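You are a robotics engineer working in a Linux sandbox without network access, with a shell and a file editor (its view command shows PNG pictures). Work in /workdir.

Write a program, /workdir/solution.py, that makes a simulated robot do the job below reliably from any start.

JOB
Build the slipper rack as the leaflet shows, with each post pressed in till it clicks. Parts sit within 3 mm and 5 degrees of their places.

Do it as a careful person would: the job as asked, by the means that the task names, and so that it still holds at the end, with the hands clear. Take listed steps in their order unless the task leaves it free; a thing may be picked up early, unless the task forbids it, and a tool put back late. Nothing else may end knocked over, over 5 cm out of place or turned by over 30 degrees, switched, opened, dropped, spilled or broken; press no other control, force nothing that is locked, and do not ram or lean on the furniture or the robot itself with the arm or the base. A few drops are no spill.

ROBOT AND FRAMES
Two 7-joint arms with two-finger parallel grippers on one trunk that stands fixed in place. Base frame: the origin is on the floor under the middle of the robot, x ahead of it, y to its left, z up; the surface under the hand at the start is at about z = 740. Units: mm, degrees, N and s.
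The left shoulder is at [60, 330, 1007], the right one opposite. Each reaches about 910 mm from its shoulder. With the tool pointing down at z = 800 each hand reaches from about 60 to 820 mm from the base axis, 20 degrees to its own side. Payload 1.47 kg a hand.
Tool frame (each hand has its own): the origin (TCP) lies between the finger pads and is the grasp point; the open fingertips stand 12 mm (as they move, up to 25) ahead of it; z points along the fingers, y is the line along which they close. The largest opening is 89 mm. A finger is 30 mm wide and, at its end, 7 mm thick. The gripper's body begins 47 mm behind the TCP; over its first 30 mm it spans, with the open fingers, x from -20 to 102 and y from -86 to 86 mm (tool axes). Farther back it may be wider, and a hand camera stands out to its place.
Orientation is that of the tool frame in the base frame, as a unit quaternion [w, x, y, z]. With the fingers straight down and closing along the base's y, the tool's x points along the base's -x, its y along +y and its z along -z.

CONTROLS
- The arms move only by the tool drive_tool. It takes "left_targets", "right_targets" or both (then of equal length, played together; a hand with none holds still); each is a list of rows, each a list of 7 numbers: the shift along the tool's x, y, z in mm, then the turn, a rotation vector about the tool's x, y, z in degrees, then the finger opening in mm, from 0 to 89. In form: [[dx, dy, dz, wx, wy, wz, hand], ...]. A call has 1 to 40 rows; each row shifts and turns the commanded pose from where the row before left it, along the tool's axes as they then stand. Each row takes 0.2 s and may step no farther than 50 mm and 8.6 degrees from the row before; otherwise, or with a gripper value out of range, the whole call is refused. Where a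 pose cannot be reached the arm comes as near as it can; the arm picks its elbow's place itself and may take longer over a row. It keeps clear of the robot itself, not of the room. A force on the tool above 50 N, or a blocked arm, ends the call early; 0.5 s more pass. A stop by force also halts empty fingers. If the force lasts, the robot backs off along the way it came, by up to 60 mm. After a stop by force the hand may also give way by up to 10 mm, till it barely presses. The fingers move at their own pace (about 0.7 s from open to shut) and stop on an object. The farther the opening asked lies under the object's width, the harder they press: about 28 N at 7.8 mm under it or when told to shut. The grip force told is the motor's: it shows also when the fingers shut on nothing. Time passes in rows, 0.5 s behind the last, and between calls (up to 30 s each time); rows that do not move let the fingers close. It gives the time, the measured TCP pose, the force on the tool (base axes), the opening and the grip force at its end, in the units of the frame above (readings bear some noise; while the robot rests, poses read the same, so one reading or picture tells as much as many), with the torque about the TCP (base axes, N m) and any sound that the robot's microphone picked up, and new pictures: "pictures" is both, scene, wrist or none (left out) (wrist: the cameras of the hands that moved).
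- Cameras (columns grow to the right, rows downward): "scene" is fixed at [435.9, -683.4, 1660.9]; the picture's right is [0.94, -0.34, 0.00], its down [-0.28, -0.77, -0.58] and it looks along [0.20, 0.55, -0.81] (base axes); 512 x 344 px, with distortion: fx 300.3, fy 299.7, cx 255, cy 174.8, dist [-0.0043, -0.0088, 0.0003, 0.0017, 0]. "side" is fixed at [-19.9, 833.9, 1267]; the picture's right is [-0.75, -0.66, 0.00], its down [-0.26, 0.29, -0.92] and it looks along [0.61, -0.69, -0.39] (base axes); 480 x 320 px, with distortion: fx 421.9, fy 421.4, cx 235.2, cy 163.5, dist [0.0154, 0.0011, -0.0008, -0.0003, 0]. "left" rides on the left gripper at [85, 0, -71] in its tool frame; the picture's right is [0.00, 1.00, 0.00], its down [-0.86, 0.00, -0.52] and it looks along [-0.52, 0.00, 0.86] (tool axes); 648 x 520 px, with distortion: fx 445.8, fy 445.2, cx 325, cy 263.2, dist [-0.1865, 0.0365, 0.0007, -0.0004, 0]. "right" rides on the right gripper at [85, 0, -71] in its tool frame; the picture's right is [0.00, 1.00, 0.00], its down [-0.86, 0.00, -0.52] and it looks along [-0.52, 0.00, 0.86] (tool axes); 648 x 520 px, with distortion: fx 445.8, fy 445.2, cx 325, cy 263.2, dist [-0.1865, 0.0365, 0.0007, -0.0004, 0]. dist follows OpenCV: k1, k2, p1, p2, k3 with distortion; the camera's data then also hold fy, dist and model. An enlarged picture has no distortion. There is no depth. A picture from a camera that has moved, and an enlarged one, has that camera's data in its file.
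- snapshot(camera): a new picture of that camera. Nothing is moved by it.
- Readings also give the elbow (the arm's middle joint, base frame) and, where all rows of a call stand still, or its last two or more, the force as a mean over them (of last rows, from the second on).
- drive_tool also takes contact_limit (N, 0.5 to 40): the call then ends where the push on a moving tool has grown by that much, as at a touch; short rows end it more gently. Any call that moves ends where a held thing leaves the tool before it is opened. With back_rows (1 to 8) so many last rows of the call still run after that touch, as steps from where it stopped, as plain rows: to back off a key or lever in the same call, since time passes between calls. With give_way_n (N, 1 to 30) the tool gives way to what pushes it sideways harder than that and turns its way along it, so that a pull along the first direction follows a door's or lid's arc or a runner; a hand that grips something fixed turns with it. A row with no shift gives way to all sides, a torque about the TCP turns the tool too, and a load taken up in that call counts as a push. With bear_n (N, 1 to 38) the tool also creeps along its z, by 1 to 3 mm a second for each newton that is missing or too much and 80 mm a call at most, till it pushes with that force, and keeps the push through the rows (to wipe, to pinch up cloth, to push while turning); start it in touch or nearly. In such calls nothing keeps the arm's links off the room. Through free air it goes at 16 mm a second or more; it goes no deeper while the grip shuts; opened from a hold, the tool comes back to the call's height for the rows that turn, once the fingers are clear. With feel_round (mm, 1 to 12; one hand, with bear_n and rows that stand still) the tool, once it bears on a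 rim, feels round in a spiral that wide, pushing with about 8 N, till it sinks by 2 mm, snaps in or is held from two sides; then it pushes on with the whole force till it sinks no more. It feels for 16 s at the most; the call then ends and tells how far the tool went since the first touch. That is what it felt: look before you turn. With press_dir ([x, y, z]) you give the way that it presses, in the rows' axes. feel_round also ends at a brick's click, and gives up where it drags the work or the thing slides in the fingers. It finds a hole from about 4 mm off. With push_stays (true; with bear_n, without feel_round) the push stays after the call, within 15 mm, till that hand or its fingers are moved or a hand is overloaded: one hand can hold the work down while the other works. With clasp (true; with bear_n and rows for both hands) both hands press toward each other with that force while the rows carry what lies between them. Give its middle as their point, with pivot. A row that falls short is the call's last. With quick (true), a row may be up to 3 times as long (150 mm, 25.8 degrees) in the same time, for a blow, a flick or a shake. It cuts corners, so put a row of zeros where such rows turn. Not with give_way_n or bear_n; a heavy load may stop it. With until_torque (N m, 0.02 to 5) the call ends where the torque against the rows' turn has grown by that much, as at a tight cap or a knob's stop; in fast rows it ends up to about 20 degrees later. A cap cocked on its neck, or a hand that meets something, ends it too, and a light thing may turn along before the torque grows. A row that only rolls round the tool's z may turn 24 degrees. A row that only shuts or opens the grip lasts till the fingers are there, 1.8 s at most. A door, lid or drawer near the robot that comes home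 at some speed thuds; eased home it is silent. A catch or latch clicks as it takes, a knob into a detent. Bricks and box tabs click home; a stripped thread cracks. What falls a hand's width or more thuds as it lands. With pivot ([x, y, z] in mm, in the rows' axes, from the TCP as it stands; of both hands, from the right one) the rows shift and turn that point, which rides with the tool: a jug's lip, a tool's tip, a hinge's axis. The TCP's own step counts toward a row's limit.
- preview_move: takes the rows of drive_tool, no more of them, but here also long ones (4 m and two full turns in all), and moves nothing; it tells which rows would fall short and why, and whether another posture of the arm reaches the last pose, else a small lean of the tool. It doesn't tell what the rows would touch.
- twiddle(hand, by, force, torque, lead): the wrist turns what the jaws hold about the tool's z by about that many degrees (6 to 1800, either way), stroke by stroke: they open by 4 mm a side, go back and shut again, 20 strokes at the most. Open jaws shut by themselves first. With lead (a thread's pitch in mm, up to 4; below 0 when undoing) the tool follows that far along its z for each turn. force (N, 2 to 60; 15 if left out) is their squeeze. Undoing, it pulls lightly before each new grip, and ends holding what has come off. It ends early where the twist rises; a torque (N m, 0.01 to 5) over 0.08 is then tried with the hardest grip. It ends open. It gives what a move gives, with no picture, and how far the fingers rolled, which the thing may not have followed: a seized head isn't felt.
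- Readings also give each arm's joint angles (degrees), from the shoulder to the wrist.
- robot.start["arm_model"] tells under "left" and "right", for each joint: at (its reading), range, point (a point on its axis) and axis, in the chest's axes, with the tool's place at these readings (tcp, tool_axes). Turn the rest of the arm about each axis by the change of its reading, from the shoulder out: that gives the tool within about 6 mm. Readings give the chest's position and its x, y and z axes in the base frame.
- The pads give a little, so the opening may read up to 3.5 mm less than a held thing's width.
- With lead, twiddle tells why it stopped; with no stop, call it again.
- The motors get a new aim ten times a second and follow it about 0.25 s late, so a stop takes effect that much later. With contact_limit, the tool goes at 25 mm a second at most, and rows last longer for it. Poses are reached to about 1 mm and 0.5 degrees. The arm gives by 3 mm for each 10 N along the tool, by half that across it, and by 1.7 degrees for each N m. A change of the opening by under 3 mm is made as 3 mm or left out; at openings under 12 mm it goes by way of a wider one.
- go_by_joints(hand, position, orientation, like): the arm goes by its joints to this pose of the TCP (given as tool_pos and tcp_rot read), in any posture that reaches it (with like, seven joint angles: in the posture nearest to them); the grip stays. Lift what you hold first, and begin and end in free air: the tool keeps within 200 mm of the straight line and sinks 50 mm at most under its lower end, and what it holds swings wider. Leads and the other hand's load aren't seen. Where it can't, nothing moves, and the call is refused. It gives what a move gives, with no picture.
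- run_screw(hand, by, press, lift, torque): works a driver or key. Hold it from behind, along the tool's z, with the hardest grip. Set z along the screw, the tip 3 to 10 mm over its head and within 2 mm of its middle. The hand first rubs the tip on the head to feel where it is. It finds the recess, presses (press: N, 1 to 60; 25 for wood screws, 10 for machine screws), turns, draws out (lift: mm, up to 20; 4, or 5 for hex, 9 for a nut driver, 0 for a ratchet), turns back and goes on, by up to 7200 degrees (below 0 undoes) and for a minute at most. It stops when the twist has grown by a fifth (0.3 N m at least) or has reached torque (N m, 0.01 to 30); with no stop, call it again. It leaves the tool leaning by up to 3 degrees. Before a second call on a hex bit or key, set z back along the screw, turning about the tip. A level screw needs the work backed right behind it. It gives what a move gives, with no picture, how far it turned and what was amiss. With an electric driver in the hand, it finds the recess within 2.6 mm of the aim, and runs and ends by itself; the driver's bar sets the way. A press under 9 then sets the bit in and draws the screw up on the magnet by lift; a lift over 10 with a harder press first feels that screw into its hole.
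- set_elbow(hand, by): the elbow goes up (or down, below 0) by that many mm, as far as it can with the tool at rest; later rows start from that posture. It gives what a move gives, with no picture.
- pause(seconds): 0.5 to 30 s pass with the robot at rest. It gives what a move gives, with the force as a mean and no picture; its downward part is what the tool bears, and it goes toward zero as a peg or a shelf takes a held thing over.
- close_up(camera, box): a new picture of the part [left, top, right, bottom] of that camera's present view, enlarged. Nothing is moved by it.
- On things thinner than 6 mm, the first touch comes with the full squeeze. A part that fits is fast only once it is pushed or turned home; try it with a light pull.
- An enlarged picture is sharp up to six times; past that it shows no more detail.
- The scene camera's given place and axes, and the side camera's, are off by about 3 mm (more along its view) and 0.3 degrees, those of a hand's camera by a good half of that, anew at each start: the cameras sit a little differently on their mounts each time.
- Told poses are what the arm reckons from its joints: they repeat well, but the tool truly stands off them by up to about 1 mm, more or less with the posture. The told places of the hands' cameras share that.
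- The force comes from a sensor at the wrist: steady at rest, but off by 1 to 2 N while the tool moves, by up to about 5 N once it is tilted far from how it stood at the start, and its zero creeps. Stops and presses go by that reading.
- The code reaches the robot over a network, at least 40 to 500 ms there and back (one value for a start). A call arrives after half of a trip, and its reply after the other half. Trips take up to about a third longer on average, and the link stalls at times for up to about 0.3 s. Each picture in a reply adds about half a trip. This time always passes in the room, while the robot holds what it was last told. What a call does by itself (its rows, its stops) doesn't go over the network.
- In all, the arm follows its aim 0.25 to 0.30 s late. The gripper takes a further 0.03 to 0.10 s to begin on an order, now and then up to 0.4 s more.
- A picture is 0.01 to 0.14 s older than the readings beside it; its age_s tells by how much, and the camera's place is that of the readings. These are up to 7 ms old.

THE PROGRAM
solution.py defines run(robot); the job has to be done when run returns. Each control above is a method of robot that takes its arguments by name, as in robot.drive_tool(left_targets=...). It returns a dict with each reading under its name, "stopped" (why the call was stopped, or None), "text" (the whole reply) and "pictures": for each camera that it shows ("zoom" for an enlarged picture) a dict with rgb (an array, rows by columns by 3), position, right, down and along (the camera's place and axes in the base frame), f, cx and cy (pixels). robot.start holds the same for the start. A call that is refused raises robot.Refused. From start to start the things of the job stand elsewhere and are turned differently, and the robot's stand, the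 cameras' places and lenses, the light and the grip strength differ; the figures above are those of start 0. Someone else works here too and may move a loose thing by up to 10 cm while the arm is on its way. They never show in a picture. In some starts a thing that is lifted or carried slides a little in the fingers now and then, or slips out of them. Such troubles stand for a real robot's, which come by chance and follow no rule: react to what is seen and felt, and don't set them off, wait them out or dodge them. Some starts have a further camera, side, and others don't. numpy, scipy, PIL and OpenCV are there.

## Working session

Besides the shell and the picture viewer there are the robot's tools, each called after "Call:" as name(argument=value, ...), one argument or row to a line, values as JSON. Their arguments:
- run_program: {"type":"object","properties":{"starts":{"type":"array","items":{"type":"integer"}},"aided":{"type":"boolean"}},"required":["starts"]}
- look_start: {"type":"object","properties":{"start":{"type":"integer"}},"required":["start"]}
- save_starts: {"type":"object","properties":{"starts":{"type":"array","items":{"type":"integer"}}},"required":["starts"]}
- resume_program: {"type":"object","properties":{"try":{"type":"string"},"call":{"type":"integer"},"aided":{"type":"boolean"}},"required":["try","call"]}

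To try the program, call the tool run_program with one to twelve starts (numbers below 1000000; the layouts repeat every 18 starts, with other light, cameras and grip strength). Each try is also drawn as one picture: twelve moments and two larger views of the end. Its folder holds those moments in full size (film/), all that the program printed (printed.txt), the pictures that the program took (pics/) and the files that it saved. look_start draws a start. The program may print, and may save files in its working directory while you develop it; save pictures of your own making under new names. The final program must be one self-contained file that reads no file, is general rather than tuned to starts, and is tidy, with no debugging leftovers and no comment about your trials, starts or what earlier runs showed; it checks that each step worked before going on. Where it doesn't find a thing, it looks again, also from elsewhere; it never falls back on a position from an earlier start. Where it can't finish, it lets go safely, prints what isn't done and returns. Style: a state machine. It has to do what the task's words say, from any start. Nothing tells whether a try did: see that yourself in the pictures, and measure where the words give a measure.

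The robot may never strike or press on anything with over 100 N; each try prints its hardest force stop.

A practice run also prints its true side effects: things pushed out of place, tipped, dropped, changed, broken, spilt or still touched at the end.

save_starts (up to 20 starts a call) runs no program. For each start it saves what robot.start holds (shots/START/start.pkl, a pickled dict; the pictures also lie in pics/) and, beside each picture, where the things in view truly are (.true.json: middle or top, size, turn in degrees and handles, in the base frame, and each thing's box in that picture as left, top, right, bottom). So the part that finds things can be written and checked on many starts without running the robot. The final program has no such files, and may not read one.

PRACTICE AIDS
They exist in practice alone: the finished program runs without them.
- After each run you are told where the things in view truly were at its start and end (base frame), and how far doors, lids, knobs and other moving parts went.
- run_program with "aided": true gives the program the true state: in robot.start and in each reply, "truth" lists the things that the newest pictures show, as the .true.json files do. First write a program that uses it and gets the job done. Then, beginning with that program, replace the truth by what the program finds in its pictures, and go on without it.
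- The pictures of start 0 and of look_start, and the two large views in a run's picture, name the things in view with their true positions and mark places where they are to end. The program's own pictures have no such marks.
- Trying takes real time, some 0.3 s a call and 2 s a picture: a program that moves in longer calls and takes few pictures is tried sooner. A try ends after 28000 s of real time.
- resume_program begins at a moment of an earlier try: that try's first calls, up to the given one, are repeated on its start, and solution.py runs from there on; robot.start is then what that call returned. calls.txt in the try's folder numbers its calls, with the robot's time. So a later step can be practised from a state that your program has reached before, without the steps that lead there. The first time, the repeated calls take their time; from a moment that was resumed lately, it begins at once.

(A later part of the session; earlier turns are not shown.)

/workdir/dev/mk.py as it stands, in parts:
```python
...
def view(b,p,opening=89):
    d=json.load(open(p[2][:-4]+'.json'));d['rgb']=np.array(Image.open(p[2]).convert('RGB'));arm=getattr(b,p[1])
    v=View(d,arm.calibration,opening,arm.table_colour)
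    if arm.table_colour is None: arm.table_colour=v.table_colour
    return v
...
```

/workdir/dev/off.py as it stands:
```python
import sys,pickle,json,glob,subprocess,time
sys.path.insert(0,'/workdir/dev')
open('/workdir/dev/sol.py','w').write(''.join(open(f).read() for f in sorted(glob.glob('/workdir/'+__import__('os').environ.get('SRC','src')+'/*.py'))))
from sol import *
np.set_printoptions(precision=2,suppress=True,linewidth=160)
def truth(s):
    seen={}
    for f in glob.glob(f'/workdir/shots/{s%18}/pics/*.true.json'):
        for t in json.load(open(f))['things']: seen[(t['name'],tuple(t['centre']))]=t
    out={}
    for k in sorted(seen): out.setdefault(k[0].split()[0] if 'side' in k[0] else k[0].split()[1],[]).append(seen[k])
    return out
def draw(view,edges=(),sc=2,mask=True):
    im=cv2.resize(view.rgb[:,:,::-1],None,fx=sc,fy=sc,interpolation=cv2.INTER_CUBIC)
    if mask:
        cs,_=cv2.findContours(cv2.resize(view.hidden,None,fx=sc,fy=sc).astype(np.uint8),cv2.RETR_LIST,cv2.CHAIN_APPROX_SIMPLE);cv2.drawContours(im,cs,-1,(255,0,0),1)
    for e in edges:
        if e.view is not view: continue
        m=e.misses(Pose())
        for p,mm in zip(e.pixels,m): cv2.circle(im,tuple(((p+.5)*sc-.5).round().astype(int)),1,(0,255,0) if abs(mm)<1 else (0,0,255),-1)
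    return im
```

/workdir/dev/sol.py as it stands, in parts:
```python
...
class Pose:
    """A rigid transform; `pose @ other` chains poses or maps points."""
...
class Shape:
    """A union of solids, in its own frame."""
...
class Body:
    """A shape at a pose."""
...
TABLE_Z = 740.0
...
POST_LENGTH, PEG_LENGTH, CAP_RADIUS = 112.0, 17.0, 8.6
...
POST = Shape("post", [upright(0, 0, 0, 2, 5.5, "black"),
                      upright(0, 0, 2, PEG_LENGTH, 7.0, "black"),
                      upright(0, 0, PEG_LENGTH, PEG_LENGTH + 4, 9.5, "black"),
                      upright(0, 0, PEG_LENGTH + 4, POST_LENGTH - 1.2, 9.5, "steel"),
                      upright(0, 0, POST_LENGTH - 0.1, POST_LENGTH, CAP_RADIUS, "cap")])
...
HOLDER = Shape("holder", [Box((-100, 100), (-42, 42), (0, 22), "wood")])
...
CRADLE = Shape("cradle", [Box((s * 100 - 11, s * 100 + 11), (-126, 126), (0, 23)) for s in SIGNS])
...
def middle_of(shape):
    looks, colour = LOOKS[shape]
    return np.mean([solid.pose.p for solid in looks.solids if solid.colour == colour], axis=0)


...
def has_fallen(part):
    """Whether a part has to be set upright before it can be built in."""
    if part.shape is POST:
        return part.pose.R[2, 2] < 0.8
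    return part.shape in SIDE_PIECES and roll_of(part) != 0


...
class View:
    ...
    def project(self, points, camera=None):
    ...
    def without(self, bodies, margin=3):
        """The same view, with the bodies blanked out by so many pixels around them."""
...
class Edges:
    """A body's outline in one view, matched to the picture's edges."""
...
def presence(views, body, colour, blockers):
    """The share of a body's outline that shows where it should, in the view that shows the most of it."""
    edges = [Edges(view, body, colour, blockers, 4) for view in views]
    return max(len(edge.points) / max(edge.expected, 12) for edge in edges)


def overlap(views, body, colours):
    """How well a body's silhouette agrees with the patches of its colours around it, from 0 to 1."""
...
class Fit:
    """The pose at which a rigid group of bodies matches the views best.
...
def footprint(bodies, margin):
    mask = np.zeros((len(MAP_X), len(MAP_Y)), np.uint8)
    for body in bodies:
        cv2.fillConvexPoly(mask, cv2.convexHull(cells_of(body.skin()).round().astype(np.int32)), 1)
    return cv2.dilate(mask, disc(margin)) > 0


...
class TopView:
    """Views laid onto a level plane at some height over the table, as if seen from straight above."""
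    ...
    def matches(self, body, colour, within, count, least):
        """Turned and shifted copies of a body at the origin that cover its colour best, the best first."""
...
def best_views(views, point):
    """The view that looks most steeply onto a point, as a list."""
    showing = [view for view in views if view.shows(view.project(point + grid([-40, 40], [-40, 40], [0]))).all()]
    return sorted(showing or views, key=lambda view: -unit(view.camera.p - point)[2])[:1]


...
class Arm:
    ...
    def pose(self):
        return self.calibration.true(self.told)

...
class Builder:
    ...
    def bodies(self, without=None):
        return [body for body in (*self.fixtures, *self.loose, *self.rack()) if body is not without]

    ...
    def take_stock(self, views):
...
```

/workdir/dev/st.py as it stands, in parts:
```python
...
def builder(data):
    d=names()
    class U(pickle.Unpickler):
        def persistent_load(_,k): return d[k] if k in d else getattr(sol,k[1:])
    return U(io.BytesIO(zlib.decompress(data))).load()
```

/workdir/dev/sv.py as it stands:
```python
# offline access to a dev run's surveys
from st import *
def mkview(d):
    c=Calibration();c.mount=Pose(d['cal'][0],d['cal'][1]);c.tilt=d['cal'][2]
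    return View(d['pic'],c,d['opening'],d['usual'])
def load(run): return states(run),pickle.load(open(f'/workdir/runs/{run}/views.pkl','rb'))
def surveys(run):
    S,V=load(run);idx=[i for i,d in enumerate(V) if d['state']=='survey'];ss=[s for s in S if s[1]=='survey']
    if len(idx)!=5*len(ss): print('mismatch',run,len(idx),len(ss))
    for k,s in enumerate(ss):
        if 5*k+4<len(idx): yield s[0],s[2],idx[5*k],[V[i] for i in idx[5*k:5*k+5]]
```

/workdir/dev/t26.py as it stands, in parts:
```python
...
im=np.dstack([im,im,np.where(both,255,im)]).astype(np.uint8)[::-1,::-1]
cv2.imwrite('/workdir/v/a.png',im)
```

```bash
cd /workdir/dev && cat st.py sol.py && cat > t28.py <<'EOF'
from sv import *
tiles=[]
for run,call in [('049_start200',None),('049_start202',124),('049_start204',121),('049_start206',79),('049_start208',76),('049_start208',277),('049_start209',313),('049_start203',151)]:
    for c,data,i,ds in surveys(run):
        if call and not call<=c<=call+3 or not call and not 150<c<190: continue
        b=builder(data);V=[mkview(d) for d in ds];b.take_stock(V)
        for x in b.strays:
            top=x.pose@(0,0,112) if not has_fallen(x) else x.pose@middle_of(POST)
            known=[k for k in b.bodies(x) if k.shape not in(HOLDER,CRADLE)]
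            pr=[presence([v],x,'cap',known) for v in V]
            v=V[int(np.argmax(pr))] if max(pr)>0 else best_views(V,top)[0];px=np.clip(v.project(top).astype(int),0,v.size-1)
            print(run,c,x.pose.p,has_fallen(x),np.round(pr,2),flush=True)
            im=cv2.copyMakeBorder(v.rgb[:,:,::-1].copy(),60,60,60,60,0)[px[1]:px[1]+120,px[0]:px[0]+120];im=cv2.resize(im,(300,300),interpolation=cv2.INTER_CUBIC);cv2.circle(im,(150,150),32,(0,255,0),1);cv2.putText(im,run[-3:]+' '+str(c),(3,14),0,.5,(0,255,255),1);tiles.append(im)
        break
while len(tiles)%4: tiles.append(tiles[0]*0)
cv2.imwrite('/workdir/v/a.png',np.vstack([np.hstack(tiles[i:i+4]) for i in range(0,len(tiles),4)]))
EOF
time python t28.py
```

```text
from off import *
import io,zlib,sol
def names():
    d={k:v for k,v in vars(sol).items() if isinstance(v,Shape)}
    d.update({'P%d'%i:p for i,p in enumerate(PLACES)});d['robot']=None;return d
def states(run): return pickle.load(open(f'/workdir/runs/{run}/states.pkl','rb'))
def builder(data):
    d=names()
    class U(pickle.Unpickler):
        def persistent_load(_,k): return d[k] if k in d else getattr(sol,k[1:])
    return U(io.BytesIO(zlib.decompress(data))).load()
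"""Builds the slipper rack in the leaflet's order.

The left hand sets posts and side pieces, the right hand lays rods. Parts are found by fitting their outlines
to the hand cameras' pictures, led in by feel and pressed home, each post until it clicks. After a mishap the
table is looked over again; a part that has fallen over is set upright by passing it between the hands.
Units are mm, degrees and N, in the robot's base frame unless said otherwise.
"""
import contextlib
import copy
import functools
import itertools

import cv2
import numpy as np
from scipy.optimize import least_squares
from scipy.spatial.transform import Rotation

# ---------------------------------------------------------------------------------------------
# Geometry
# ---------------------------------------------------------------------------------------------

X, Y, Z = np.eye(3)


def first_of(results):
    return next(filter(None, results), None)


def turn(vector):
    return Rotation.from_rotvec(vector, degrees=True).as_matrix()


def turn_vector(matrix):
    return Rotation.from_matrix(matrix).as_rotvec(degrees=True)


def squared(matrix):
    """The nearest true rotation."""
    return Rotation.from_matrix(matrix).as_matrix()


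def wrap(angle, period=360):
    return (angle + period / 2) % period - period / 2


def direction(angle):
    angle = np.radians(angle)
    return np.stack([np.cos(angle), np.sin(angle), 0 * angle], -1)


def bearing(vector):
    return np.degrees(np.arctan2(vector[1], vector[0]))


def length(vector):
    return np.linalg.norm(vector, axis=-1)


def unit(vector):
    return vector / np.maximum(length(vector), 1e-9)[..., None]


def angle_between(a, b):
    return np.degrees(np.arctan2(length(np.cross(a, b)), np.dot(a, b)))


def turn_onto(a, b):
    """The smallest turn that lays direction a onto direction b, as a rotation vector."""
    return unit(np.cross(a, b)) * angle_between(a, b)


class Pose:
    """A rigid transform; `pose @ other` chains poses or maps points."""

    def __init__(self, p=(0, 0, 0), R=np.eye(3)):
        self.p, self.R = np.array(p, float), R

    def __matmul__(self, other):
        if isinstance(other, Pose):
            return Pose(self.R @ other.p + self.p, self.R @ other.R)
        return np.asarray(other, float) @ self.R.T + self.p

    def inverse(self):
        return Pose(-self.R.T @ self.p, self.R.T)

    def shifted(self, shift):
        return Pose(self.p + shift, self.R)

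    def changed(self, change):
        """Shifted by change[:3] and turned about its origin by change[3:], in the outer axes."""
        return Pose(self.p + change[:3], turn(change[3:]) @ self.R)

    @property
    def yaw(self):
        return bearing(self.R[:, 0])


def level(p, yaw=0.0):
    return Pose(p, turn(yaw * Z))


def spread(low, high, spacing):
    """Points at the middles of equal stretches of about this spacing."""
    count = max(1, int(round((high - low) / spacing)))
    return low + (np.arange(count) + 0.5) * (high - low) / count


def span(half, spacing):
    return np.linspace(-half, half, int(np.ceil(2 * half / spacing)) + 1)


def grid(*axes):
    return np.stack(np.meshgrid(*axes, indexing="ij"), -1).reshape(-1, len(axes))


def slab(origin, rays, half):
    with np.errstate(divide="ignore", invalid="ignore"):
        a, b = (-half - origin) / rays, (half - origin) / rays
    return np.fmin(a, b), np.fmax(a, b)


class Box:
    def __init__(self, xs, ys, zs, colour=None):
        bounds = np.array([xs, ys, zs], float)
        self.pose, self.half = Pose(bounds.mean(1)), np.ptp(bounds, axis=1) / 2
        self.colour = colour

    def distance(self, points):
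        over = np.abs(points - self.pose.p) - self.half
        return length(np.maximum(over, 0)) + np.minimum(over.max(-1), 0)

    def entry(self, eye, rays):
        """How far each ray goes before it enters the solid; infinite where it misses."""
        near, far = slab(eye - self.pose.p, rays, self.half)
        near, far = near.max(1), far.min(1)
        return np.where((near < far) & (far > 0), near, np.inf)

    def edges(self, eye, spacing):
        """Points on the edges, with the edges' directions."""
        points, tangents = [], []
        for axis, half in enumerate(self.half):
            axes = [[-h, h] for h in self.half]
            axes[axis] = spread(-half, half, spacing)
            points.append(grid(*axes))
            tangents.append(np.tile(np.eye(3)[axis], (len(points[-1]), 1)))
        return self.pose @ np.vstack(points), np.vstack(tangents)

    def skin(self, spacing):
        points = grid(*(span(h, spacing) for h in self.half))
        return self.pose @ points[(np.abs(points) > self.half - 1e-6).any(1)]


class Cylinder:
    def __init__(self, start, end, radius, colour=None):
        start, end = np.array(start, float), np.array(end, float)
        self.pose = Pose((start + end) / 2, turn(turn_onto(Z, end - start)))
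        self.half, self.radius, self.colour = length(end - start) / 2, radius, colour

    def distance(self, points):
        local = (points - self.pose.p) @ self.pose.R
        side, end = length(local[..., :2]) - self.radius, np.abs(local[..., 2]) - self.half
        return np.hypot(np.maximum(side, 0), np.maximum(end, 0)) + np.minimum(np.maximum(side, end), 0)

    def entry(self, eye, rays):
        """How far each ray goes before it enters the solid; infinite where it misses."""
        eye, rays = (eye - self.pose.p) @ self.pose.R, rays @ self.pose.R
        a, b = (rays[:, :2] ** 2).sum(1) + 1e-12, rays[:, :2] @ eye[:2]
        square = b * b - a * (eye[:2] @ eye[:2] - self.radius ** 2)
        root = np.sqrt(np.maximum(square, 0))
        near, far = slab(eye[2], rays[:, 2], self.half)
        near, far = np.maximum(near, (-b - root) / a), np.minimum(far, (-b + root) / a)
        return np.where((near < far) & (far > 0), near, np.inf)

    def edges(self, eye, spacing):
        """Points on the rims and on the flanks as seen from the eye, with their directions."""
        eye = (eye - self.pose.p) @ self.pose.R
        angles = spread(0, 2 * np.pi, spacing / self.radius)
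        graze = np.arccos(min(1.0, self.radius / max(length(eye[:2]), 1e-6)))
        rims = grid(angles, [-self.half, self.half])
        flanks = grid(np.arctan2(eye[1], eye[0]) + np.array([-graze, graze]),
                      spread(-self.half, self.half, 2 * spacing))
        round_rims = np.c_[-np.sin(rims[:, 0]), np.cos(rims[:, 0]), np.zeros(len(rims))]
        tangents = np.vstack([round_rims, np.tile(Z, (len(flanks), 1))])
        return self.at(np.vstack([rims, flanks])), tangents @ self.pose.R.T

    def skin(self, spacing):
        return self.at(grid(np.radians(np.arange(0, 360, 45)), span(self.half, spacing)))

    def at(self, angle_and_height):
        angle, height = angle_and_height.T
        return self.pose @ np.c_[self.radius * np.cos(angle), self.radius * np.sin(angle), height]


class Shape:
    """A union of solids, in its own frame."""

    def __init__(self, name, solids):
        self.name, self.solids = name, solids
        self.colours = {solid.colour for solid in solids}
        self.skin = np.vstack([solid.skin(9.0) for solid in solids])

    def distance(self, points):
        return np.min([solid.distance(points) for solid in self.solids], axis=0)

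    def entry(self, eye, rays):
        return np.min([solid.entry(eye, rays) for solid in self.solids], axis=0)


class Body:
    """A shape at a pose."""

    def __init__(self, shape, pose):
        self.shape, self.pose = shape, pose

    def skin(self):
        return self.pose @ self.shape.skin

    def distance(self, points):
        return self.shape.distance(self.pose.inverse() @ points)

    def moved(self, motion):
        return Body(self.shape, motion @ self.pose)

    def entry(self, eye, rays):
        return self.shape.entry(self.pose.inverse() @ eye, rays @ self.pose.R)


def skins(bodies):
    return np.vstack([np.zeros((0, 3)), *(body.skin() for body in bodies)])


# ---------------------------------------------------------------------------------------------
# The parts. A part's z points up as it stands in the rack, and its x runs along its length.
# ---------------------------------------------------------------------------------------------

TABLE_Z = 740.0
HALF_LENGTH, HALF_WIDTH = 150.0, 75.0       # from the rack's middle to its posts
BOSS_RADIUS = 13.5
BASE_HEIGHT, BASE_ROD_HEIGHT = 26.0, 15.0
POST_LENGTH, PEG_LENGTH, CAP_RADIUS = 112.0, 17.0, 8.6
TEAL_HEIGHT, BAR_HEIGHT = 42.0, 28.0
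POST_IN_SIDE = 20.0                         # how deep a post's top sits in a side piece
ROD_HALF, ROD_RADIUS = 154.0, 6.5
SHINE_RADIUS = 3.8                          # a rod's flanks mirror the table, so only this much of it stands out
SHINE_LIFT = 3.5                            # how far over the axis of a lying rod or post its shine seems to be
ROD_IN_SIDE = 23.5                          # height of a rod's axis over a side piece's underside
NOTCHES = (-42.0, 0.0, 42.0)
SIGNS = (-1, 1)


def upright(x, y, low, high, radius, colour):
    return Cylinder((x, y, low), (x, y, high), radius, colour)


def side_piece(colour, boss):
    """Its origin is under its middle, and its notches open towards +y. A boss is a list of heights and radii."""
    blocks = [(-64, -49.2), (-34.8, -7.2), (7.2, 34.8), (49.2, 64)]
    return Shape(colour, [upright(s * HALF_WIDTH, 0, 0, *size, colour) for s in SIGNS for size in boss]
                 + [Box((-64, 64), (-8.5, -4.8), (5, BAR_HEIGHT), colour),
                    Box((-64, 64), (-8.5, 8.5), (5, ROD_IN_SIDE - ROD_RADIUS), colour)]
                 + [Box(xs, (-8.5, 8.5), (5, BAR_HEIGHT), colour) for xs in blocks])


CORNERS = [(sx * HALF_LENGTH, sy * HALF_WIDTH) for sx in SIGNS for sy in SIGNS]
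BASE = Shape("base", [upright(x, y, 0, BASE_HEIGHT, BOSS_RADIUS, "black") for x, y in CORNERS]
             + [upright(x, y, 0, 8, 14.5, "black") for x, y in CORNERS]
             + [Box((s * HALF_LENGTH - 8, s * HALF_LENGTH + 8), (-64, 64), (6, 24), "black") for s in SIGNS]
             + [Cylinder((-142, y, BASE_ROD_HEIGHT), (142, y, BASE_ROD_HEIGHT), ROD_RADIUS, None) for y in NOTCHES])
POST = Shape("post", [upright(0, 0, 0, 2, 5.5, "black"),
                      upright(0, 0, 2, PEG_LENGTH, 7.0, "black"),
                      upright(0, 0, PEG_LENGTH, PEG_LENGTH + 4, 9.5, "black"),
                      upright(0, 0, PEG_LENGTH + 4, POST_LENGTH - 1.2, 9.5, "steel"),
                      upright(0, 0, POST_LENGTH - 0.1, POST_LENGTH, CAP_RADIUS, "cap")])
POST_SHINE = Shape("post", [*POST.solids[:3], upright(0, 0, PEG_LENGTH + 4, POST_LENGTH - 1.2, 5.5, "steel")])
POST_ENDS = Shape("post", [upright(0, 0, PEG_LENGTH + 4, PEG_LENGTH + 5, 9.5, "bright"),
                           upright(0, 0, PEG_LENGTH + 5, POST_LENGTH - 1.2, 9.5, "steel"), POST.solids[-1]])
ROD = Shape("rod", [Cylinder((-ROD_HALF, 0, 0), (ROD_HALF, 0, 0), ROD_RADIUS)])
ROD_SHINE = Shape("rod", [Cylinder((-ROD_HALF, 0, 0), (ROD_HALF, 0, 0), SHINE_RADIUS, "steel")])
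TEAL = side_piece("teal", [(TEAL_HEIGHT, BOSS_RADIUS)])
PINK = side_piece("pink", [(BAR_HEIGHT - 4, BOSS_RADIUS), (BAR_HEIGHT - 1, BOSS_RADIUS - 1.5)])
SIDE_PIECES = (TEAL, PINK)

HOLDER = Shape("holder", [Box((-100, 100), (-42, 42), (0, 22), "wood")])
HOLDER_SLOTS = [(x, y, 3.0) for x in (-75, -25, 25, 75) for y in (-25, 25)]
CRADLE = Shape("cradle", [Box((s * 100 - 11, s * 100 + 11), (-126, 126), (0, 23)) for s in SIGNS])
CRADLE_SLOTS = [(0.0, y, 22.0) for y in (-100, -60, -20, 20, 60, 100)]
ROD_ROW = Shape("rods", [Cylinder((-ROD_HALF, y, z), (ROD_HALF, y, z), SHINE_RADIUS, "steel")
                         for _, y, z in CRADLE_SLOTS])

# For each part: its shape as it stands out when it lies on the table, and its main colour.
LOOKS = {POST: (POST_SHINE, "steel"), ROD: (ROD_SHINE, "steel"), TEAL: (TEAL, "teal"), PINK: (PINK, "pink")}
# For each part: the point that the fingers close on, how far before it the TCP stands, and its width there.
GRIPS = {BASE: ((0, 0, BASE_ROD_HEIGHT), 13, 13), POST: ((0, 0, POST_LENGTH - 22), 9, 19), ROD: ((0, 0, 0), 8, 13),
         TEAL: ((0, 0, 16), 12, 17), PINK: ((0, 0, 16), 12, 17)}
TOPS = {POST: POST_LENGTH, ROD: ROD_RADIUS, TEAL: BAR_HEIGHT, PINK: BAR_HEIGHT}
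DEPTHS = {POST: PEG_LENGTH, ROD: BAR_HEIGHT - ROD_IN_SIDE + ROD_RADIUS, TEAL: POST_IN_SIDE, PINK: POST_IN_SIDE}


def long_axis(part):
    return part.pose.R[:, 2 if part.shape is POST else 0]


def middle_of(shape):
    looks, colour = LOOKS[shape]
    return np.mean([solid.pose.p for solid in looks.solids if solid.colour == colour], axis=0)


def lying(shape, frame):
    """The pose of a part that is turned so and rests on a level top, with its middle over the origin."""
    return Pose(frame @ middle_of(shape) * (-1, -1, 0) - (shape.skin @ frame[2]).min() * Z, frame)


def ways_to_lie(shape):
    if shape is POST:
        return [lying(POST, turn(yaw * Z) @ turn(90 * Y)) for yaw in (0, 180)]
    return [lying(shape, turn(roll * X)) for roll in ((0,) if shape is ROD else (0, 180, 90, -90))]


def roll_of(piece):
    """How far a side piece is rolled about its length from standing, to the nearest quarter turn."""
    return 90 * round(bearing(piece.pose.R[2, :0:-1]) / 90)


def has_fallen(part):
    """Whether a part has to be set upright before it can be built in."""
    if part.shape is POST:
        return part.pose.R[2, 2] < 0.8
    return part.shape in SIDE_PIECES and roll_of(part) != 0


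def tier(socket_top, side):
    """Three of the leaflet's steps: posts, side pieces and rods, each with its place in the base's frame."""
    foot = socket_top - PEG_LENGTH
    deck = foot + POST_LENGTH - POST_IN_SIDE
    return [[Body(POST, Pose((x, y, foot))) for x, y in CORNERS],
            [Body(side, level((s * HALF_LENGTH, 0, deck), s * 90)) for s in SIGNS],
            [Body(ROD, Pose((0, y, deck + ROD_IN_SIDE))) for y in NOTCHES]]


LOWER_TIER = tier(BASE_HEIGHT, TEAL)
STEPS = LOWER_TIER + tier(LOWER_TIER[1][0].pose.p[2] + TEAL_HEIGHT, PINK)
PLACES = [place for step in STEPS for place in step]


def fingertip_reach(opening):
    """How far the fingertips stand ahead of the TCP."""
    return np.sqrt(55.0 ** 2 - (opening / 2 - 8.2) ** 2) - 29.6


def fingers(opening):
    tip, solids = fingertip_reach(opening), []
    for side in SIGNS:
        for out, zs in (((0, 7), (-17, 0)), ((0, 15), (-40, -17)), ((0, 27), (-52, -40)),
                        ((0, 42), (-62, -52)), ((0, 52), (-95, -62))):
< truncated lines 366-1904 >
...rack(view, Pose(seat.p, self.base.pose.R), (3, 3, 0, 0, 0, 0.3), [self.measure_held(arm, view)])
        return self.insert

    def measure_held(self, arm, view):
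        """Where the held part is. It may have slid in the fingers, and tilted if it did not go in before."""
        shape, pose = arm.held.shape, view.tool @ arm.held.pose
        if shape is ROD:
            return Body(ROD, pose)
        if shape is POST:
            pose = by_its_cap(view, pose)
            looks, colours, slides, doubt = POST_ENDS, ["cap", "bright"], (0,), 1
        else:
            looks, colours, slides, doubt = shape, [shape.name], (0, 10, 20) if self.move.tries else (0,), 4
        spreads = (0.8, 0.5, doubt, 0.15, 3.0 if self.move.tries else 0.3, 0.1)
        guesses = [pose.shifted(-slide * Z) for slide in slides]
        fits = [Fit([view], [Body(looks, guess)], colours, view.tool, spreads, reach=30) for guess in guesses]
        fit, guess = max(zip(fits, guesses), key=lambda result: result[0].share)
        if fit.good(0.4, 20):
            pose = fit.motion @ guess
        arm.held = Body(shape, view.tool.inverse() @ pose)
        return Body(shape, pose)

    def insert(self):
        """Lowers the held part onto its seat, and lets the chamfers lead it in."""
        move, arm, shape = self.move, self.move.arm, self.move.part.shape
        seat = self.base.pose @ move.goal
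        hand, depth = seat @ arm.held.pose.inverse(), DEPTHS[shape]
        over = hand.shifted((depth + HOVER) * Z)
        height = max(over.p[2], arm.pose.p[2])
        arm.slide(*(pose.shifted((height - pose.p[2]) * Z) for pose in (arm.pose, over)), over)
        arm.slide(hand.shifted((depth + 6) * Z), step=3.0)
        arm.clicked = False
        arm.follow(arm.trace([hand.shifted((depth + 4) * Z), hand.shifted(-2 * Z)], 2.0), contact_limit=4)
        for _ in range(3):
            before = arm.pose.p[2]
            if before - hand.p[2] < 4:
                break
            arm.bear(9, 4)
            if before - arm.pose.p[2] < 0.5:
                break
        if shape is ROD and arm.pose.p[2] - hand.p[2] > 2:
            arm.wiggle(3 * seat.R[:, 0])
        if arm.force[2] > 3:
            arm.bear(1, 3)
        if arm.pose.p[2] - hand.p[2] > depth - 7 and shape is not ROD:
            arm.slide(over)
            move.tries += 1
            if move.tries < MOST_TRIES:
                return self.align
            raise Trouble(f"the {shape.name} does not go in")
        move.part.pose = seat
        self.loose.remove(move.part)
        self.strays = [part for part in self.strays if part is not move.part]
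        self.built[move.place] = move.part
        self.unpressed.append(move.part)
        self.let_go(arm)
        return self.press

    def take_out(self, place):
        """Counts the part in a place as loose again."""
        part = self.built.pop(place)
        self.unpressed = [other for other in self.unpressed if other is not part]
        self.loose.append(part)

    def press(self):
        """Presses the part home with the shut fingertips, a post until it clicks, and feels how high it stands."""
        move, arm, part = self.move, self.move.arm, self.move.part
        touch = plan_press(arm, part, self.bodies())
        arm.travel(touch.shifted(22 * Z), self.bodies(), SHUT)
        arm.slide(touch.shifted(12 * Z))
        unloaded = arm.force
        if arm.feel(touch.shifted(-6 * Z), 5, 1.5) and (arm.force - unloaded)[2] < 2:
            self.take_out(move.place)
            raise Trouble(f"the {part.shape.name} is not in its place")
        if part.shape is POST:
            for force in PRESS_FORCES:
                if not arm.clicked:
                    arm.bear(force, 5)
            if not arm.clicked:
                arm.call([np.r_[-Z @ arm.told.R, 0, 0, 0]] * 5)
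        else:
            arm.bear(10, 5)
        proud = arm.pose.p[2] - touch.p[2]
        arm.bear(1, 6 if part.shape is POST else 3)
        arm.rise(25)
        move.tries += 1
        if arm.clicked if part.shape is POST else proud < 3:
            self.unpressed.remove(part)
            self.troubles = 0
            return self.go_on
        if move.tries > MOST_TRIES:
            return self.choose if proud < 3 else self.give_up
        if proud < 3:
            return self.press
        self.take_out(move.place)
        part.pose = part.pose.shifted(proud * Z)
        return self.grasp

    # States after a trouble

    def recover(self, trouble):
        print(f"Trouble: {trouble}.")
        self.unsure = True
        return self.report if self.troubles > MOST_TROUBLES + 1 else self.once_more(self.withdraw)

    def withdraw(self):
        """Lifts a hand that is low. What it holds is put back, so that the table can be looked over again."""
        for arm in (self.left, self.right):
            if arm.pose.p[2] < 1050:
                arm.rise(60)
            if arm.held and arm is not self.move.arm:
                self.lay_down(arm)
        return self.put_back if self.move and self.move.arm.held else self.survey

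    def lay_down(self, arm):
        """Lowers what a hand holds onto a free spot until it rests, and lets go of it."""
        spot = freest_spot(arm, self.table, self.others())
        arm.cross(Pose(spot + 220 * Z, hand_frame(arm.outward(spot))), self.others())
        arm.feel(arm.pose.shifted((TABLE_Z - arm.pose.p[2]) * Z), 5, 5.0)
        self.let_go(arm)

    def put_back(self):
        """Takes the held part back. Where that keeps failing, it is left wherever it comes to rest, as a stray."""
        move, arm, part = self.move, self.move.arm, self.move.part
        if move.returns > 1 and part not in (self.base, *self.strays):
            self.strays.append(part)
        if part is self.base:
            spots = [move.home, *alike(BASE, self.site)]
        elif part not in self.strays:
            spots = [move.home, *(itertools.chain(*self.spare_poses(part, arm)) if part.shape in SIDE_PIECES else ())]
        elif part.shape is POST and not has_fallen(part) and not move.returns:
            spots = [move.home]
        else:
            spots = [*itertools.chain(*self.spare_poses(part, arm)), move.home]
        obstacles = skins(self.others())
        spots = [spot for spot in spots if can_release(arm, arm.held, spot, obstacles)] or spots
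        move.place, move.goal = None, spots[move.returns % len(spots)]
        move.returns += 1
        return self.set_down

    def tidy(self):
        """Takes a close look at each stray part that is due or at the rack, and sets out to lay it as it is wanted."""
        for part in [part for part in self.strays if self.is_due(part) or overlaps(part, self.base, 20)]:
            self.examine(part)
            if part.shape is not POST and self.lies_ready(part):
                self.strays.remove(part)
                continue
            self.move = first_of(self.tidying_moves(part))
            if self.move:
                return self.once_more(self.grasp)
        return self.choose if self.built else self.arrange

    def tidying_moves(self, part):
        """The moves that may help with a stray, the most helpful first."""
        if self.is_due(part) and has_fallen(part):
            yield self.plan_aside(part, suits=can_hand_over)
        elif self.is_due(part) and part.shape is POST:
            yield self.plan_into_rack(part)
        yield self.plan_aside(part)
        yield self.plan_aside(part, self.partner(self.arm_for(part.shape)))
        yield self.plan_uncovering(part)

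    def plan_uncovering(self, stray):
        """The move that takes the topmost part out of the rack again, if a stray lies under the rack's parts."""
        middle = stray.pose @ middle_of(stray.shape)
        roofs = {place: part for place, part in self.built.items()
                 if part.shape in (ROD, PINK) and part.pose.p[2] > middle[2] + 20}
        if self.taken_back == MOST_TAKEN_BACK or not any(overlaps(stray, part, 45) for part in roofs.values()):
            return None
        place = min(roofs, key=lambda place: (-place.pose.p[2], roofs[place].distance(middle)))
        move = self.plan_aside(roofs[place])
        if move:
            self.take_out(place)
            self.taken_back += 1
        return move

    def drag(self):
        """Drags the next part, which cannot be grasped where it lies, into the open under the shut fingertips."""
        shape = self.next_places()[0].shape
        parts = [part for part in self.loose if part.shape is shape and (part in self.strays or shape in SIDE_PIECES)]
        for part, arm in itertools.product(parts, (self.left, self.right)):
            plan = plan_drag(arm, self.arm_for(shape), part, self.table, self.bodies(part))
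            if plan:
                touch, shift = plan
                self.use(arm).travel(touch.shifted(25 * Z), self.bodies(), SHUT)
                if not arm.feel(touch.shifted(-8 * Z), 4, 1.5):
                    arm.wipe(shift, 6)
                arm.rise(40)
                self.unsure = True
                return self.once_more(self.survey)
        raise Trouble(f"no {shape.name} can be taken to its place")

    def turn_over(self):
        """Sets a fallen part upright in the left hand: the right hand takes it by one end and passes it back."""
        left, right, part = self.left, self.right, self.move.part
        onward = self.plan_onward(part)
        (offering, taking), (retaking, giving) = plan_meeting(right, left.held, onward.hold)
        left.travel(offering, self.others())
        in_the_air = [Body(hand_shape(MEETING_OPENING), offering), left.held.moved(offering)]
        right.travel(backed_off(taking, 60), [*self.others(), *in_the_air], MEETING_OPENING)
        self.hand_over(left, right, taking, offering @ left.held.pose)
        left.slide(backed_off(retaking, 75))
        right.slide(giving)
        self.hand_over(right, left, retaking, retaking @ onward.hold)
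        self.move, part.pose = onward, onward.home
        right.park(self.others())
        return self.align if onward.place else self.put_back

    def plan_onward(self, part):
        """The move of a fallen part as if it had stood upright: a post in the holder, a side piece on the table."""
        if part.shape is POST:
            move = first_of(self.plan_into_rack(Body(POST, slot)) for slot in self.free_slots(POST))
            if not move:
                raise Trouble("no post can be taken to its place")
            move.part = part
            return move
        move, point = copy.copy(self.move), np.array(GRIPS[part.shape][0])
        move.hold = move.hold @ Pose(point, turn(-roll_of(part) * X)) @ Pose(-point)
        move.home = level(np.r_[(part.pose @ point)[:2], TABLE_Z], part.pose.yaw)
        return move

    @staticmethod
    def hand_over(giver, taker, grasp, pose):
        """Passes the part that is at a pose from one hand to the other."""
        shape = giver.held.shape
        taker.feel(grasp, 8, 4.0)
        taker.set_grip(SHUT)
        if taker.opening < GRIPS[shape][2] - 3:
            taker.set_grip(MEETING_OPENING)
            taker.slide(backed_off(grasp, 75))
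            raise Trouble(f"the {taker.side} hand did not get hold of the {shape.name}")
        taker.held, giver.held = Body(shape, grasp.inverse() @ pose), None
        giver.set_grip(MEETING_OPENING)
        giver.slide(backed_off(giver.pose, 75))

    def examine(self, part):
        """Measures a stray from two sides, with the arm that is to take it unless the other one is much nearer."""
        middle, others = part.pose @ middle_of(part.shape), self.bodies(part)
        arm = self.arm_for(part.shape)
        arm = self.use(arm if arm.slack(middle, -Z) > self.partner(arm).slack(middle, -Z) - 200 else self.partner(arm))
        around = skins([part, *(body for body in others if body.shape in (BASE, *TOPS))])
        top = around[length((around - middle)[:, :2]) < 70, 2].max()
        eye = np.r_[middle[:2], top + (350 if part.shape is ROD else 250)]
        across = direction(bearing(long_axis(part)) + 90)
        self.doubted.append(part)
        views = [arm.look_from(eye_at(eye + side * 60 * across, arm.outward(middle)), self.bodies(), OPEN)
                 for side in SIGNS]
        measure = measure_standing if part.shape is POST and not has_fallen(part) else measure_lying
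        part.pose = measure(views, part, [body for body in others if body.shape not in (HOLDER, CRADLE)])
        self.doubted.pop()

    def lies_ready(self, part):
        """Whether a part lies as it did in the kit; if so, it gets that very pose."""
        poses = [level(np.r_[part.pose.p[:2], TABLE_Z], part.pose.yaw)]
        if part.shape is ROD:
            slots = [slot @ Pose((np.clip((slot.inverse() @ part.pose.p)[0], -12, 12), 0, 0))
                     for slot in self.free_slots(ROD)]
            poses = [pose for slot in slots for pose in alike(ROD, slot)]
        for pose in poses:
            if length(pose @ part.shape.skin - part.skin()).max() < 7:
                part.pose = pose
                return True
        return False

    # Ends

    def inspect(self):
        """Looks whether the top tier lies as it should."""
        arm = self.use(self.right)
        view = arm.look_from(eye_at(self.base.pose.p + 560 * Z, arm.outward(self.base.pose.p)), self.bodies(), OPEN)
        self.fit_rack(view, self.base.pose, FLAT)
        for place in STEPS[-1]:
            if presence([view], Body(ROD_SHINE, self.built[place].pose), "steel", ()) < 0.3:
                self.take_out(place)
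                raise Trouble("a rod has left its place")
        return self.finish

    def give_up(self):
        for arm in (self.left, self.right):
            if arm.held:
                self.lay_down(arm)
        return self.finish

    def finish(self):
        for arm in (self.right, self.left):
            arm.park(self.bodies())
        return self.report

    def report(self):
        undone = [f"{self.wanted(shape)} x {shape.name} not in place" for shape in TOPS if self.wanted(shape)]
        undone += [f"a {part.shape.name} not pressed home" for part in self.unpressed]
        print("Not done: " + ", ".join(undone) + "." if undone else "The rack is built.")


def run(robot):
    builder = Builder(robot)
    builder.run(builder.survey)
049_start200 164 [510. 502. 740.] False [0.   0.   0.84 0.58 0.  ]
049_start202 125 [692.  48. 740.] False [0.   0.95 0.   0.   0.  ]
049_start204 122 [750. -50. 740.] False [0.   0.   0.89 0.   0.  ]
049_start206 80 [ 798. -100.  740.] False [0.12 1.   0.17 0.   0.  ]
049_start208 77 [786.  40. 740.] False [0.   0.35 0.92 0.   0.  ]
049_start208 278 [488. 392. 740.] False [0.   0.   0.89 0.   0.  ]
049_start208 278 [449.33 411.64 749.5 ] True [0.  0.  0.5 0.  0. ]
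049_start209 314 [580. 306. 740.] False [0.   0.   0.16 0.89 0.  ]
049_start203 152 [902. 160. 740.] False [0.   0.   0.   0.87 0.58]
real	0m53.616s
user	0m56.228s
sys	0m2.955s
```

View /workdir/v/a.png

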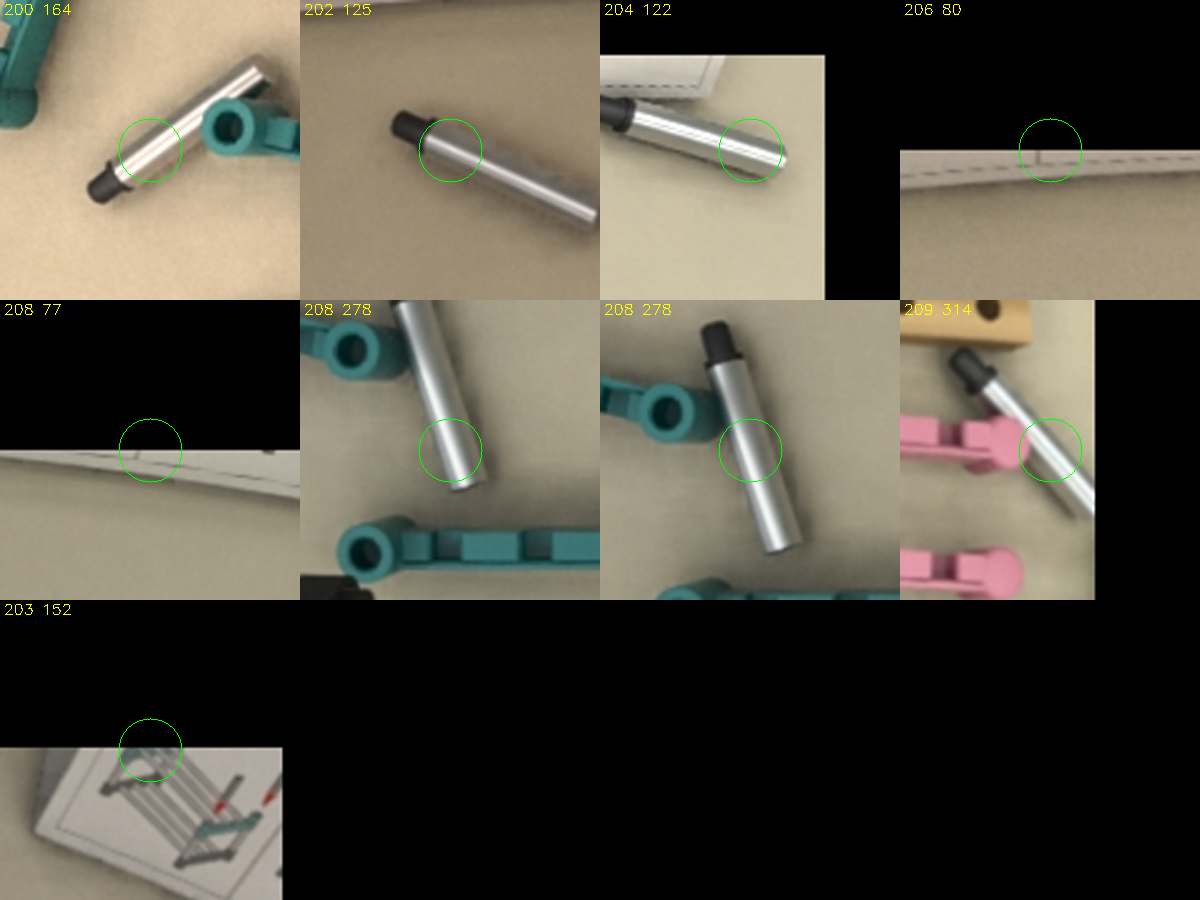

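```bash
cd /workdir; cat dev/off.py | head -30; cat dev/ed.py
```

```text
import sys,pickle,json,glob,subprocess,time
sys.path.insert(0,'/workdir/dev')
open('/workdir/dev/sol.py','w').write(''.join(open(f).read() for f in sorted(glob.glob('/workdir/'+__import__('os').environ.get('SRC','src')+'/*.py'))))
from sol import *
np.set_printoptions(precision=2,suppress=True,linewidth=160)
def truth(s):
    seen={}
    for f in glob.glob(f'/workdir/shots/{s%18}/pics/*.true.json'):
        for t in json.load(open(f))['things']: seen[(t['name'],tuple(t['centre']))]=t
    out={}
    for k in sorted(seen): out.setdefault(k[0].split()[0] if 'side' in k[0] else k[0].split()[1],[]).append(seen[k])
    return out
def draw(view,edges=(),sc=2,mask=True):
    im=cv2.resize(view.rgb[:,:,::-1],None,fx=sc,fy=sc,interpolation=cv2.INTER_CUBIC)
    if mask:
        cs,_=cv2.findContours(cv2.resize(view.hidden,None,fx=sc,fy=sc).astype(np.uint8),cv2.RETR_LIST,cv2.CHAIN_APPROX_SIMPLE);cv2.drawContours(im,cs,-1,(255,0,0),1)
    for e in edges:
        if e.view is not view: continue
        m=e.misses(Pose())
        for p,mm in zip(e.pixels,m): cv2.circle(im,tuple(((p+.5)*sc-.5).round().astype(int)),1,(0,255,0) if abs(mm)<1 else (0,0,255),-1)
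    return im
def sub(path, old, new, n=1):
    s=open(path).read()
    assert s.count(old)==n,(path,old,s.count(old))
    open(path,'w').write(s.replace(old,new))
def swap(path, start, end, new):
    s=open(path).read();a=s.index(start);b=s.index(end,a)
    open(path,'w').write(s[:a]+new+s[b:])
A,B,C,D,E,F,G=['/workdir/src/'+n for n in 'a_geometry.py b_parts.py c_vision.py d_finding.py e_arm.py f_planning.py g_builder.py'.split()]
```

```bash
cd /workdir/dev && cat > t29.py <<'EOF'
from sv import *
import sol
runs=sys.argv[1:]
cache=[]
fs=sol.find_standing
def spy(views,known,within,seats):
    top = TopView([view.without(known) for view in views], POST_LENGTH)
    posts=[*seats, *top.matches(Body(POST, Pose(TABLE_Z * Z)), "cap", within & ~footprint(seats, 8), 3, 0.5)]
    for k,post in enumerate(posts):
        if not (footprint([post], 0) & within).any(): continue
        pr=[presence([v],post,'cap',known) for v in views]
        if max(pr)<=0.8: continue
        out=[]
        for v,p in zip(views,pr):
            e=Edges(v,post,'cap',known,4)
            if e.expected==0: continue
            f=Fit([v],[post],['cap'],post.pose,(3,3,0,0,0,0),known,4)
            cap=Body(Shape('c',[POST.solids[-1]]),f.pose)
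            out.append('[n%d p%.2f f%.2f m%d iou%.2f]'%(e.expected,p,f.share,f.matched,overlap([v.without(known,0)],cap,['cap'])))
        print(cur,'seat' if k<len(seats) else '    ',post.pose.p.round(),*out,flush=True)
    return fs(views,known,within,seats)
sol.find_standing=spy
for run in runs:
    last=None
    for c,data,i,ds in surveys(run):
        b=builder(data)
        if not b.troubles or not b.built and not b.calibrated: continue
        if last and c-last<25 and b.troubles>4: continue
        last=c
        b.__dict__.setdefault('doubted',[]);b.doubted=[]
        cur=run[-3:]+'@%d'%c
        V=[mkview(d) for d in ds]
        try: b.take_stock(V)
        except Trouble as e: print(cur,e)
EOF
(python t29.py 049_start20{0,1,2,3,4,5} > /tmp/a.txt 2>&1 &) ; sleep 3; python t29.py 049_start20{6,7,8,9} 049_start21{0,1} > /tmp/b.txt 2>&1; sleep 45; cat /tmp/a.txt /tmp/b.txt
```

```text
200@164      [510. 502. 740.] [n38 p0.84 f0.24 m9 iou0.24] [n38 p0.58 f0.47 m18 iou0.09] [n12 p0.00 f0.00 m0 iou0.00]
202@76      [ 518. -130.  740.] [n38 p1.00 f1.00 m38 iou0.77] [n38 p1.00 f1.00 m38 iou0.85]
202@125      [692.  48. 740.] [n38 p0.95 f0.61 m23 iou0.39] [n38 p0.00 f0.00 m0 iou0.00]
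203@152      [902. 160. 740.] [n15 p0.87 f0.47 m9 iou0.20] [n38 p0.58 f0.39 m15 iou0.44]
203@215      [902. 160. 740.] [n15 p0.87 f0.53 m9 iou0.25] [n38 p0.61 f0.39 m15 iou0.44]
204@122      [750. -50. 740.] [n38 p0.00 f0.00 m0 iou0.00] [n38 p0.00 f0.00 m0 iou0.00] [n38 p0.89 f0.26 m10 iou0.26]
204@183      [750. -52. 740.] [n38 p0.00 f0.00 m0 iou0.00] [n38 p0.00 f0.00 m0 iou0.00] [n38 p0.95 f0.32 m12 iou0.25]
204@301      [750. -52. 740.] [n38 p0.00 f0.00 m0 iou0.00] [n38 p0.00 f0.00 m0 iou0.00] [n38 p0.95 f0.58 m22 iou0.34]
204@364      [750. -52. 740.] [n38 p0.00 f0.00 m0 iou0.00] [n38 p0.00 f0.00 m0 iou0.00] [n38 p0.95 f0.32 m12 iou0.25]
206@80      [ 798. -100.  740.] [n34 p0.12 f0.11 m4 iou0.22] [n12 p1.00 f0.42 m8 iou0.41] [n8 p0.17 f0.25 m2 iou0.31]
206@80      [ 796. -136.  740.] [n30 p0.57 f0.43 m13 iou0.29] [n17 p0.82 f0.59 m10 iou0.41]
207@364      [770. 220. 740.] [n38 p0.95 f0.89 m34 iou0.76] [n10 p0.83 f1.00 m10 iou0.51] [n1 p0.08 f0.00 m0 iou0.00]
208@77      [786.  40. 740.] [n34 p0.35 f0.25 m8 iou0.32] [n11 p0.92 f0.32 m6 iou0.37]
208@278      [488. 392. 740.] [n38 p0.89 f0.24 m9 iou0.41] [n38 p0.00 f0.00 m0 iou0.00]
208@297      [512. 426. 740.] [n38 p0.84 f0.29 m11 iou0.35]
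208@318      [498. 442. 740.] [n38 p0.00 f0.00 m0 iou0.00] [n38 p0.89 f0.29 m11 iou0.46]
208@1258      [532.  26. 740.] [n38 p0.95 f0.41 m11 iou0.39] [n38 p0.45 f0.24 m9 iou0.23]
209@314      [580. 306. 740.] [n38 p0.16 f0.55 m21 iou0.00] [n38 p0.89 f0.47 m18 iou0.33]
209@314      [566. 222. 740.] [n38 p0.00 f0.00 m0 iou0.00] [n38 p0.84 f0.34 m13 iou0.32] [n8 p0.00 f0.00 m0 iou0.00]
210@142      [538. 338. 740.] [n38 p1.00 f1.00 m38 iou0.92] [n38 p1.00 f1.00 m38 iou0.83]
211@402      [428. 226. 740.] [n19 p1.00 f1.00 m19 iou0.87] [n38 p1.00 f1.00 m38 iou0.95]
```

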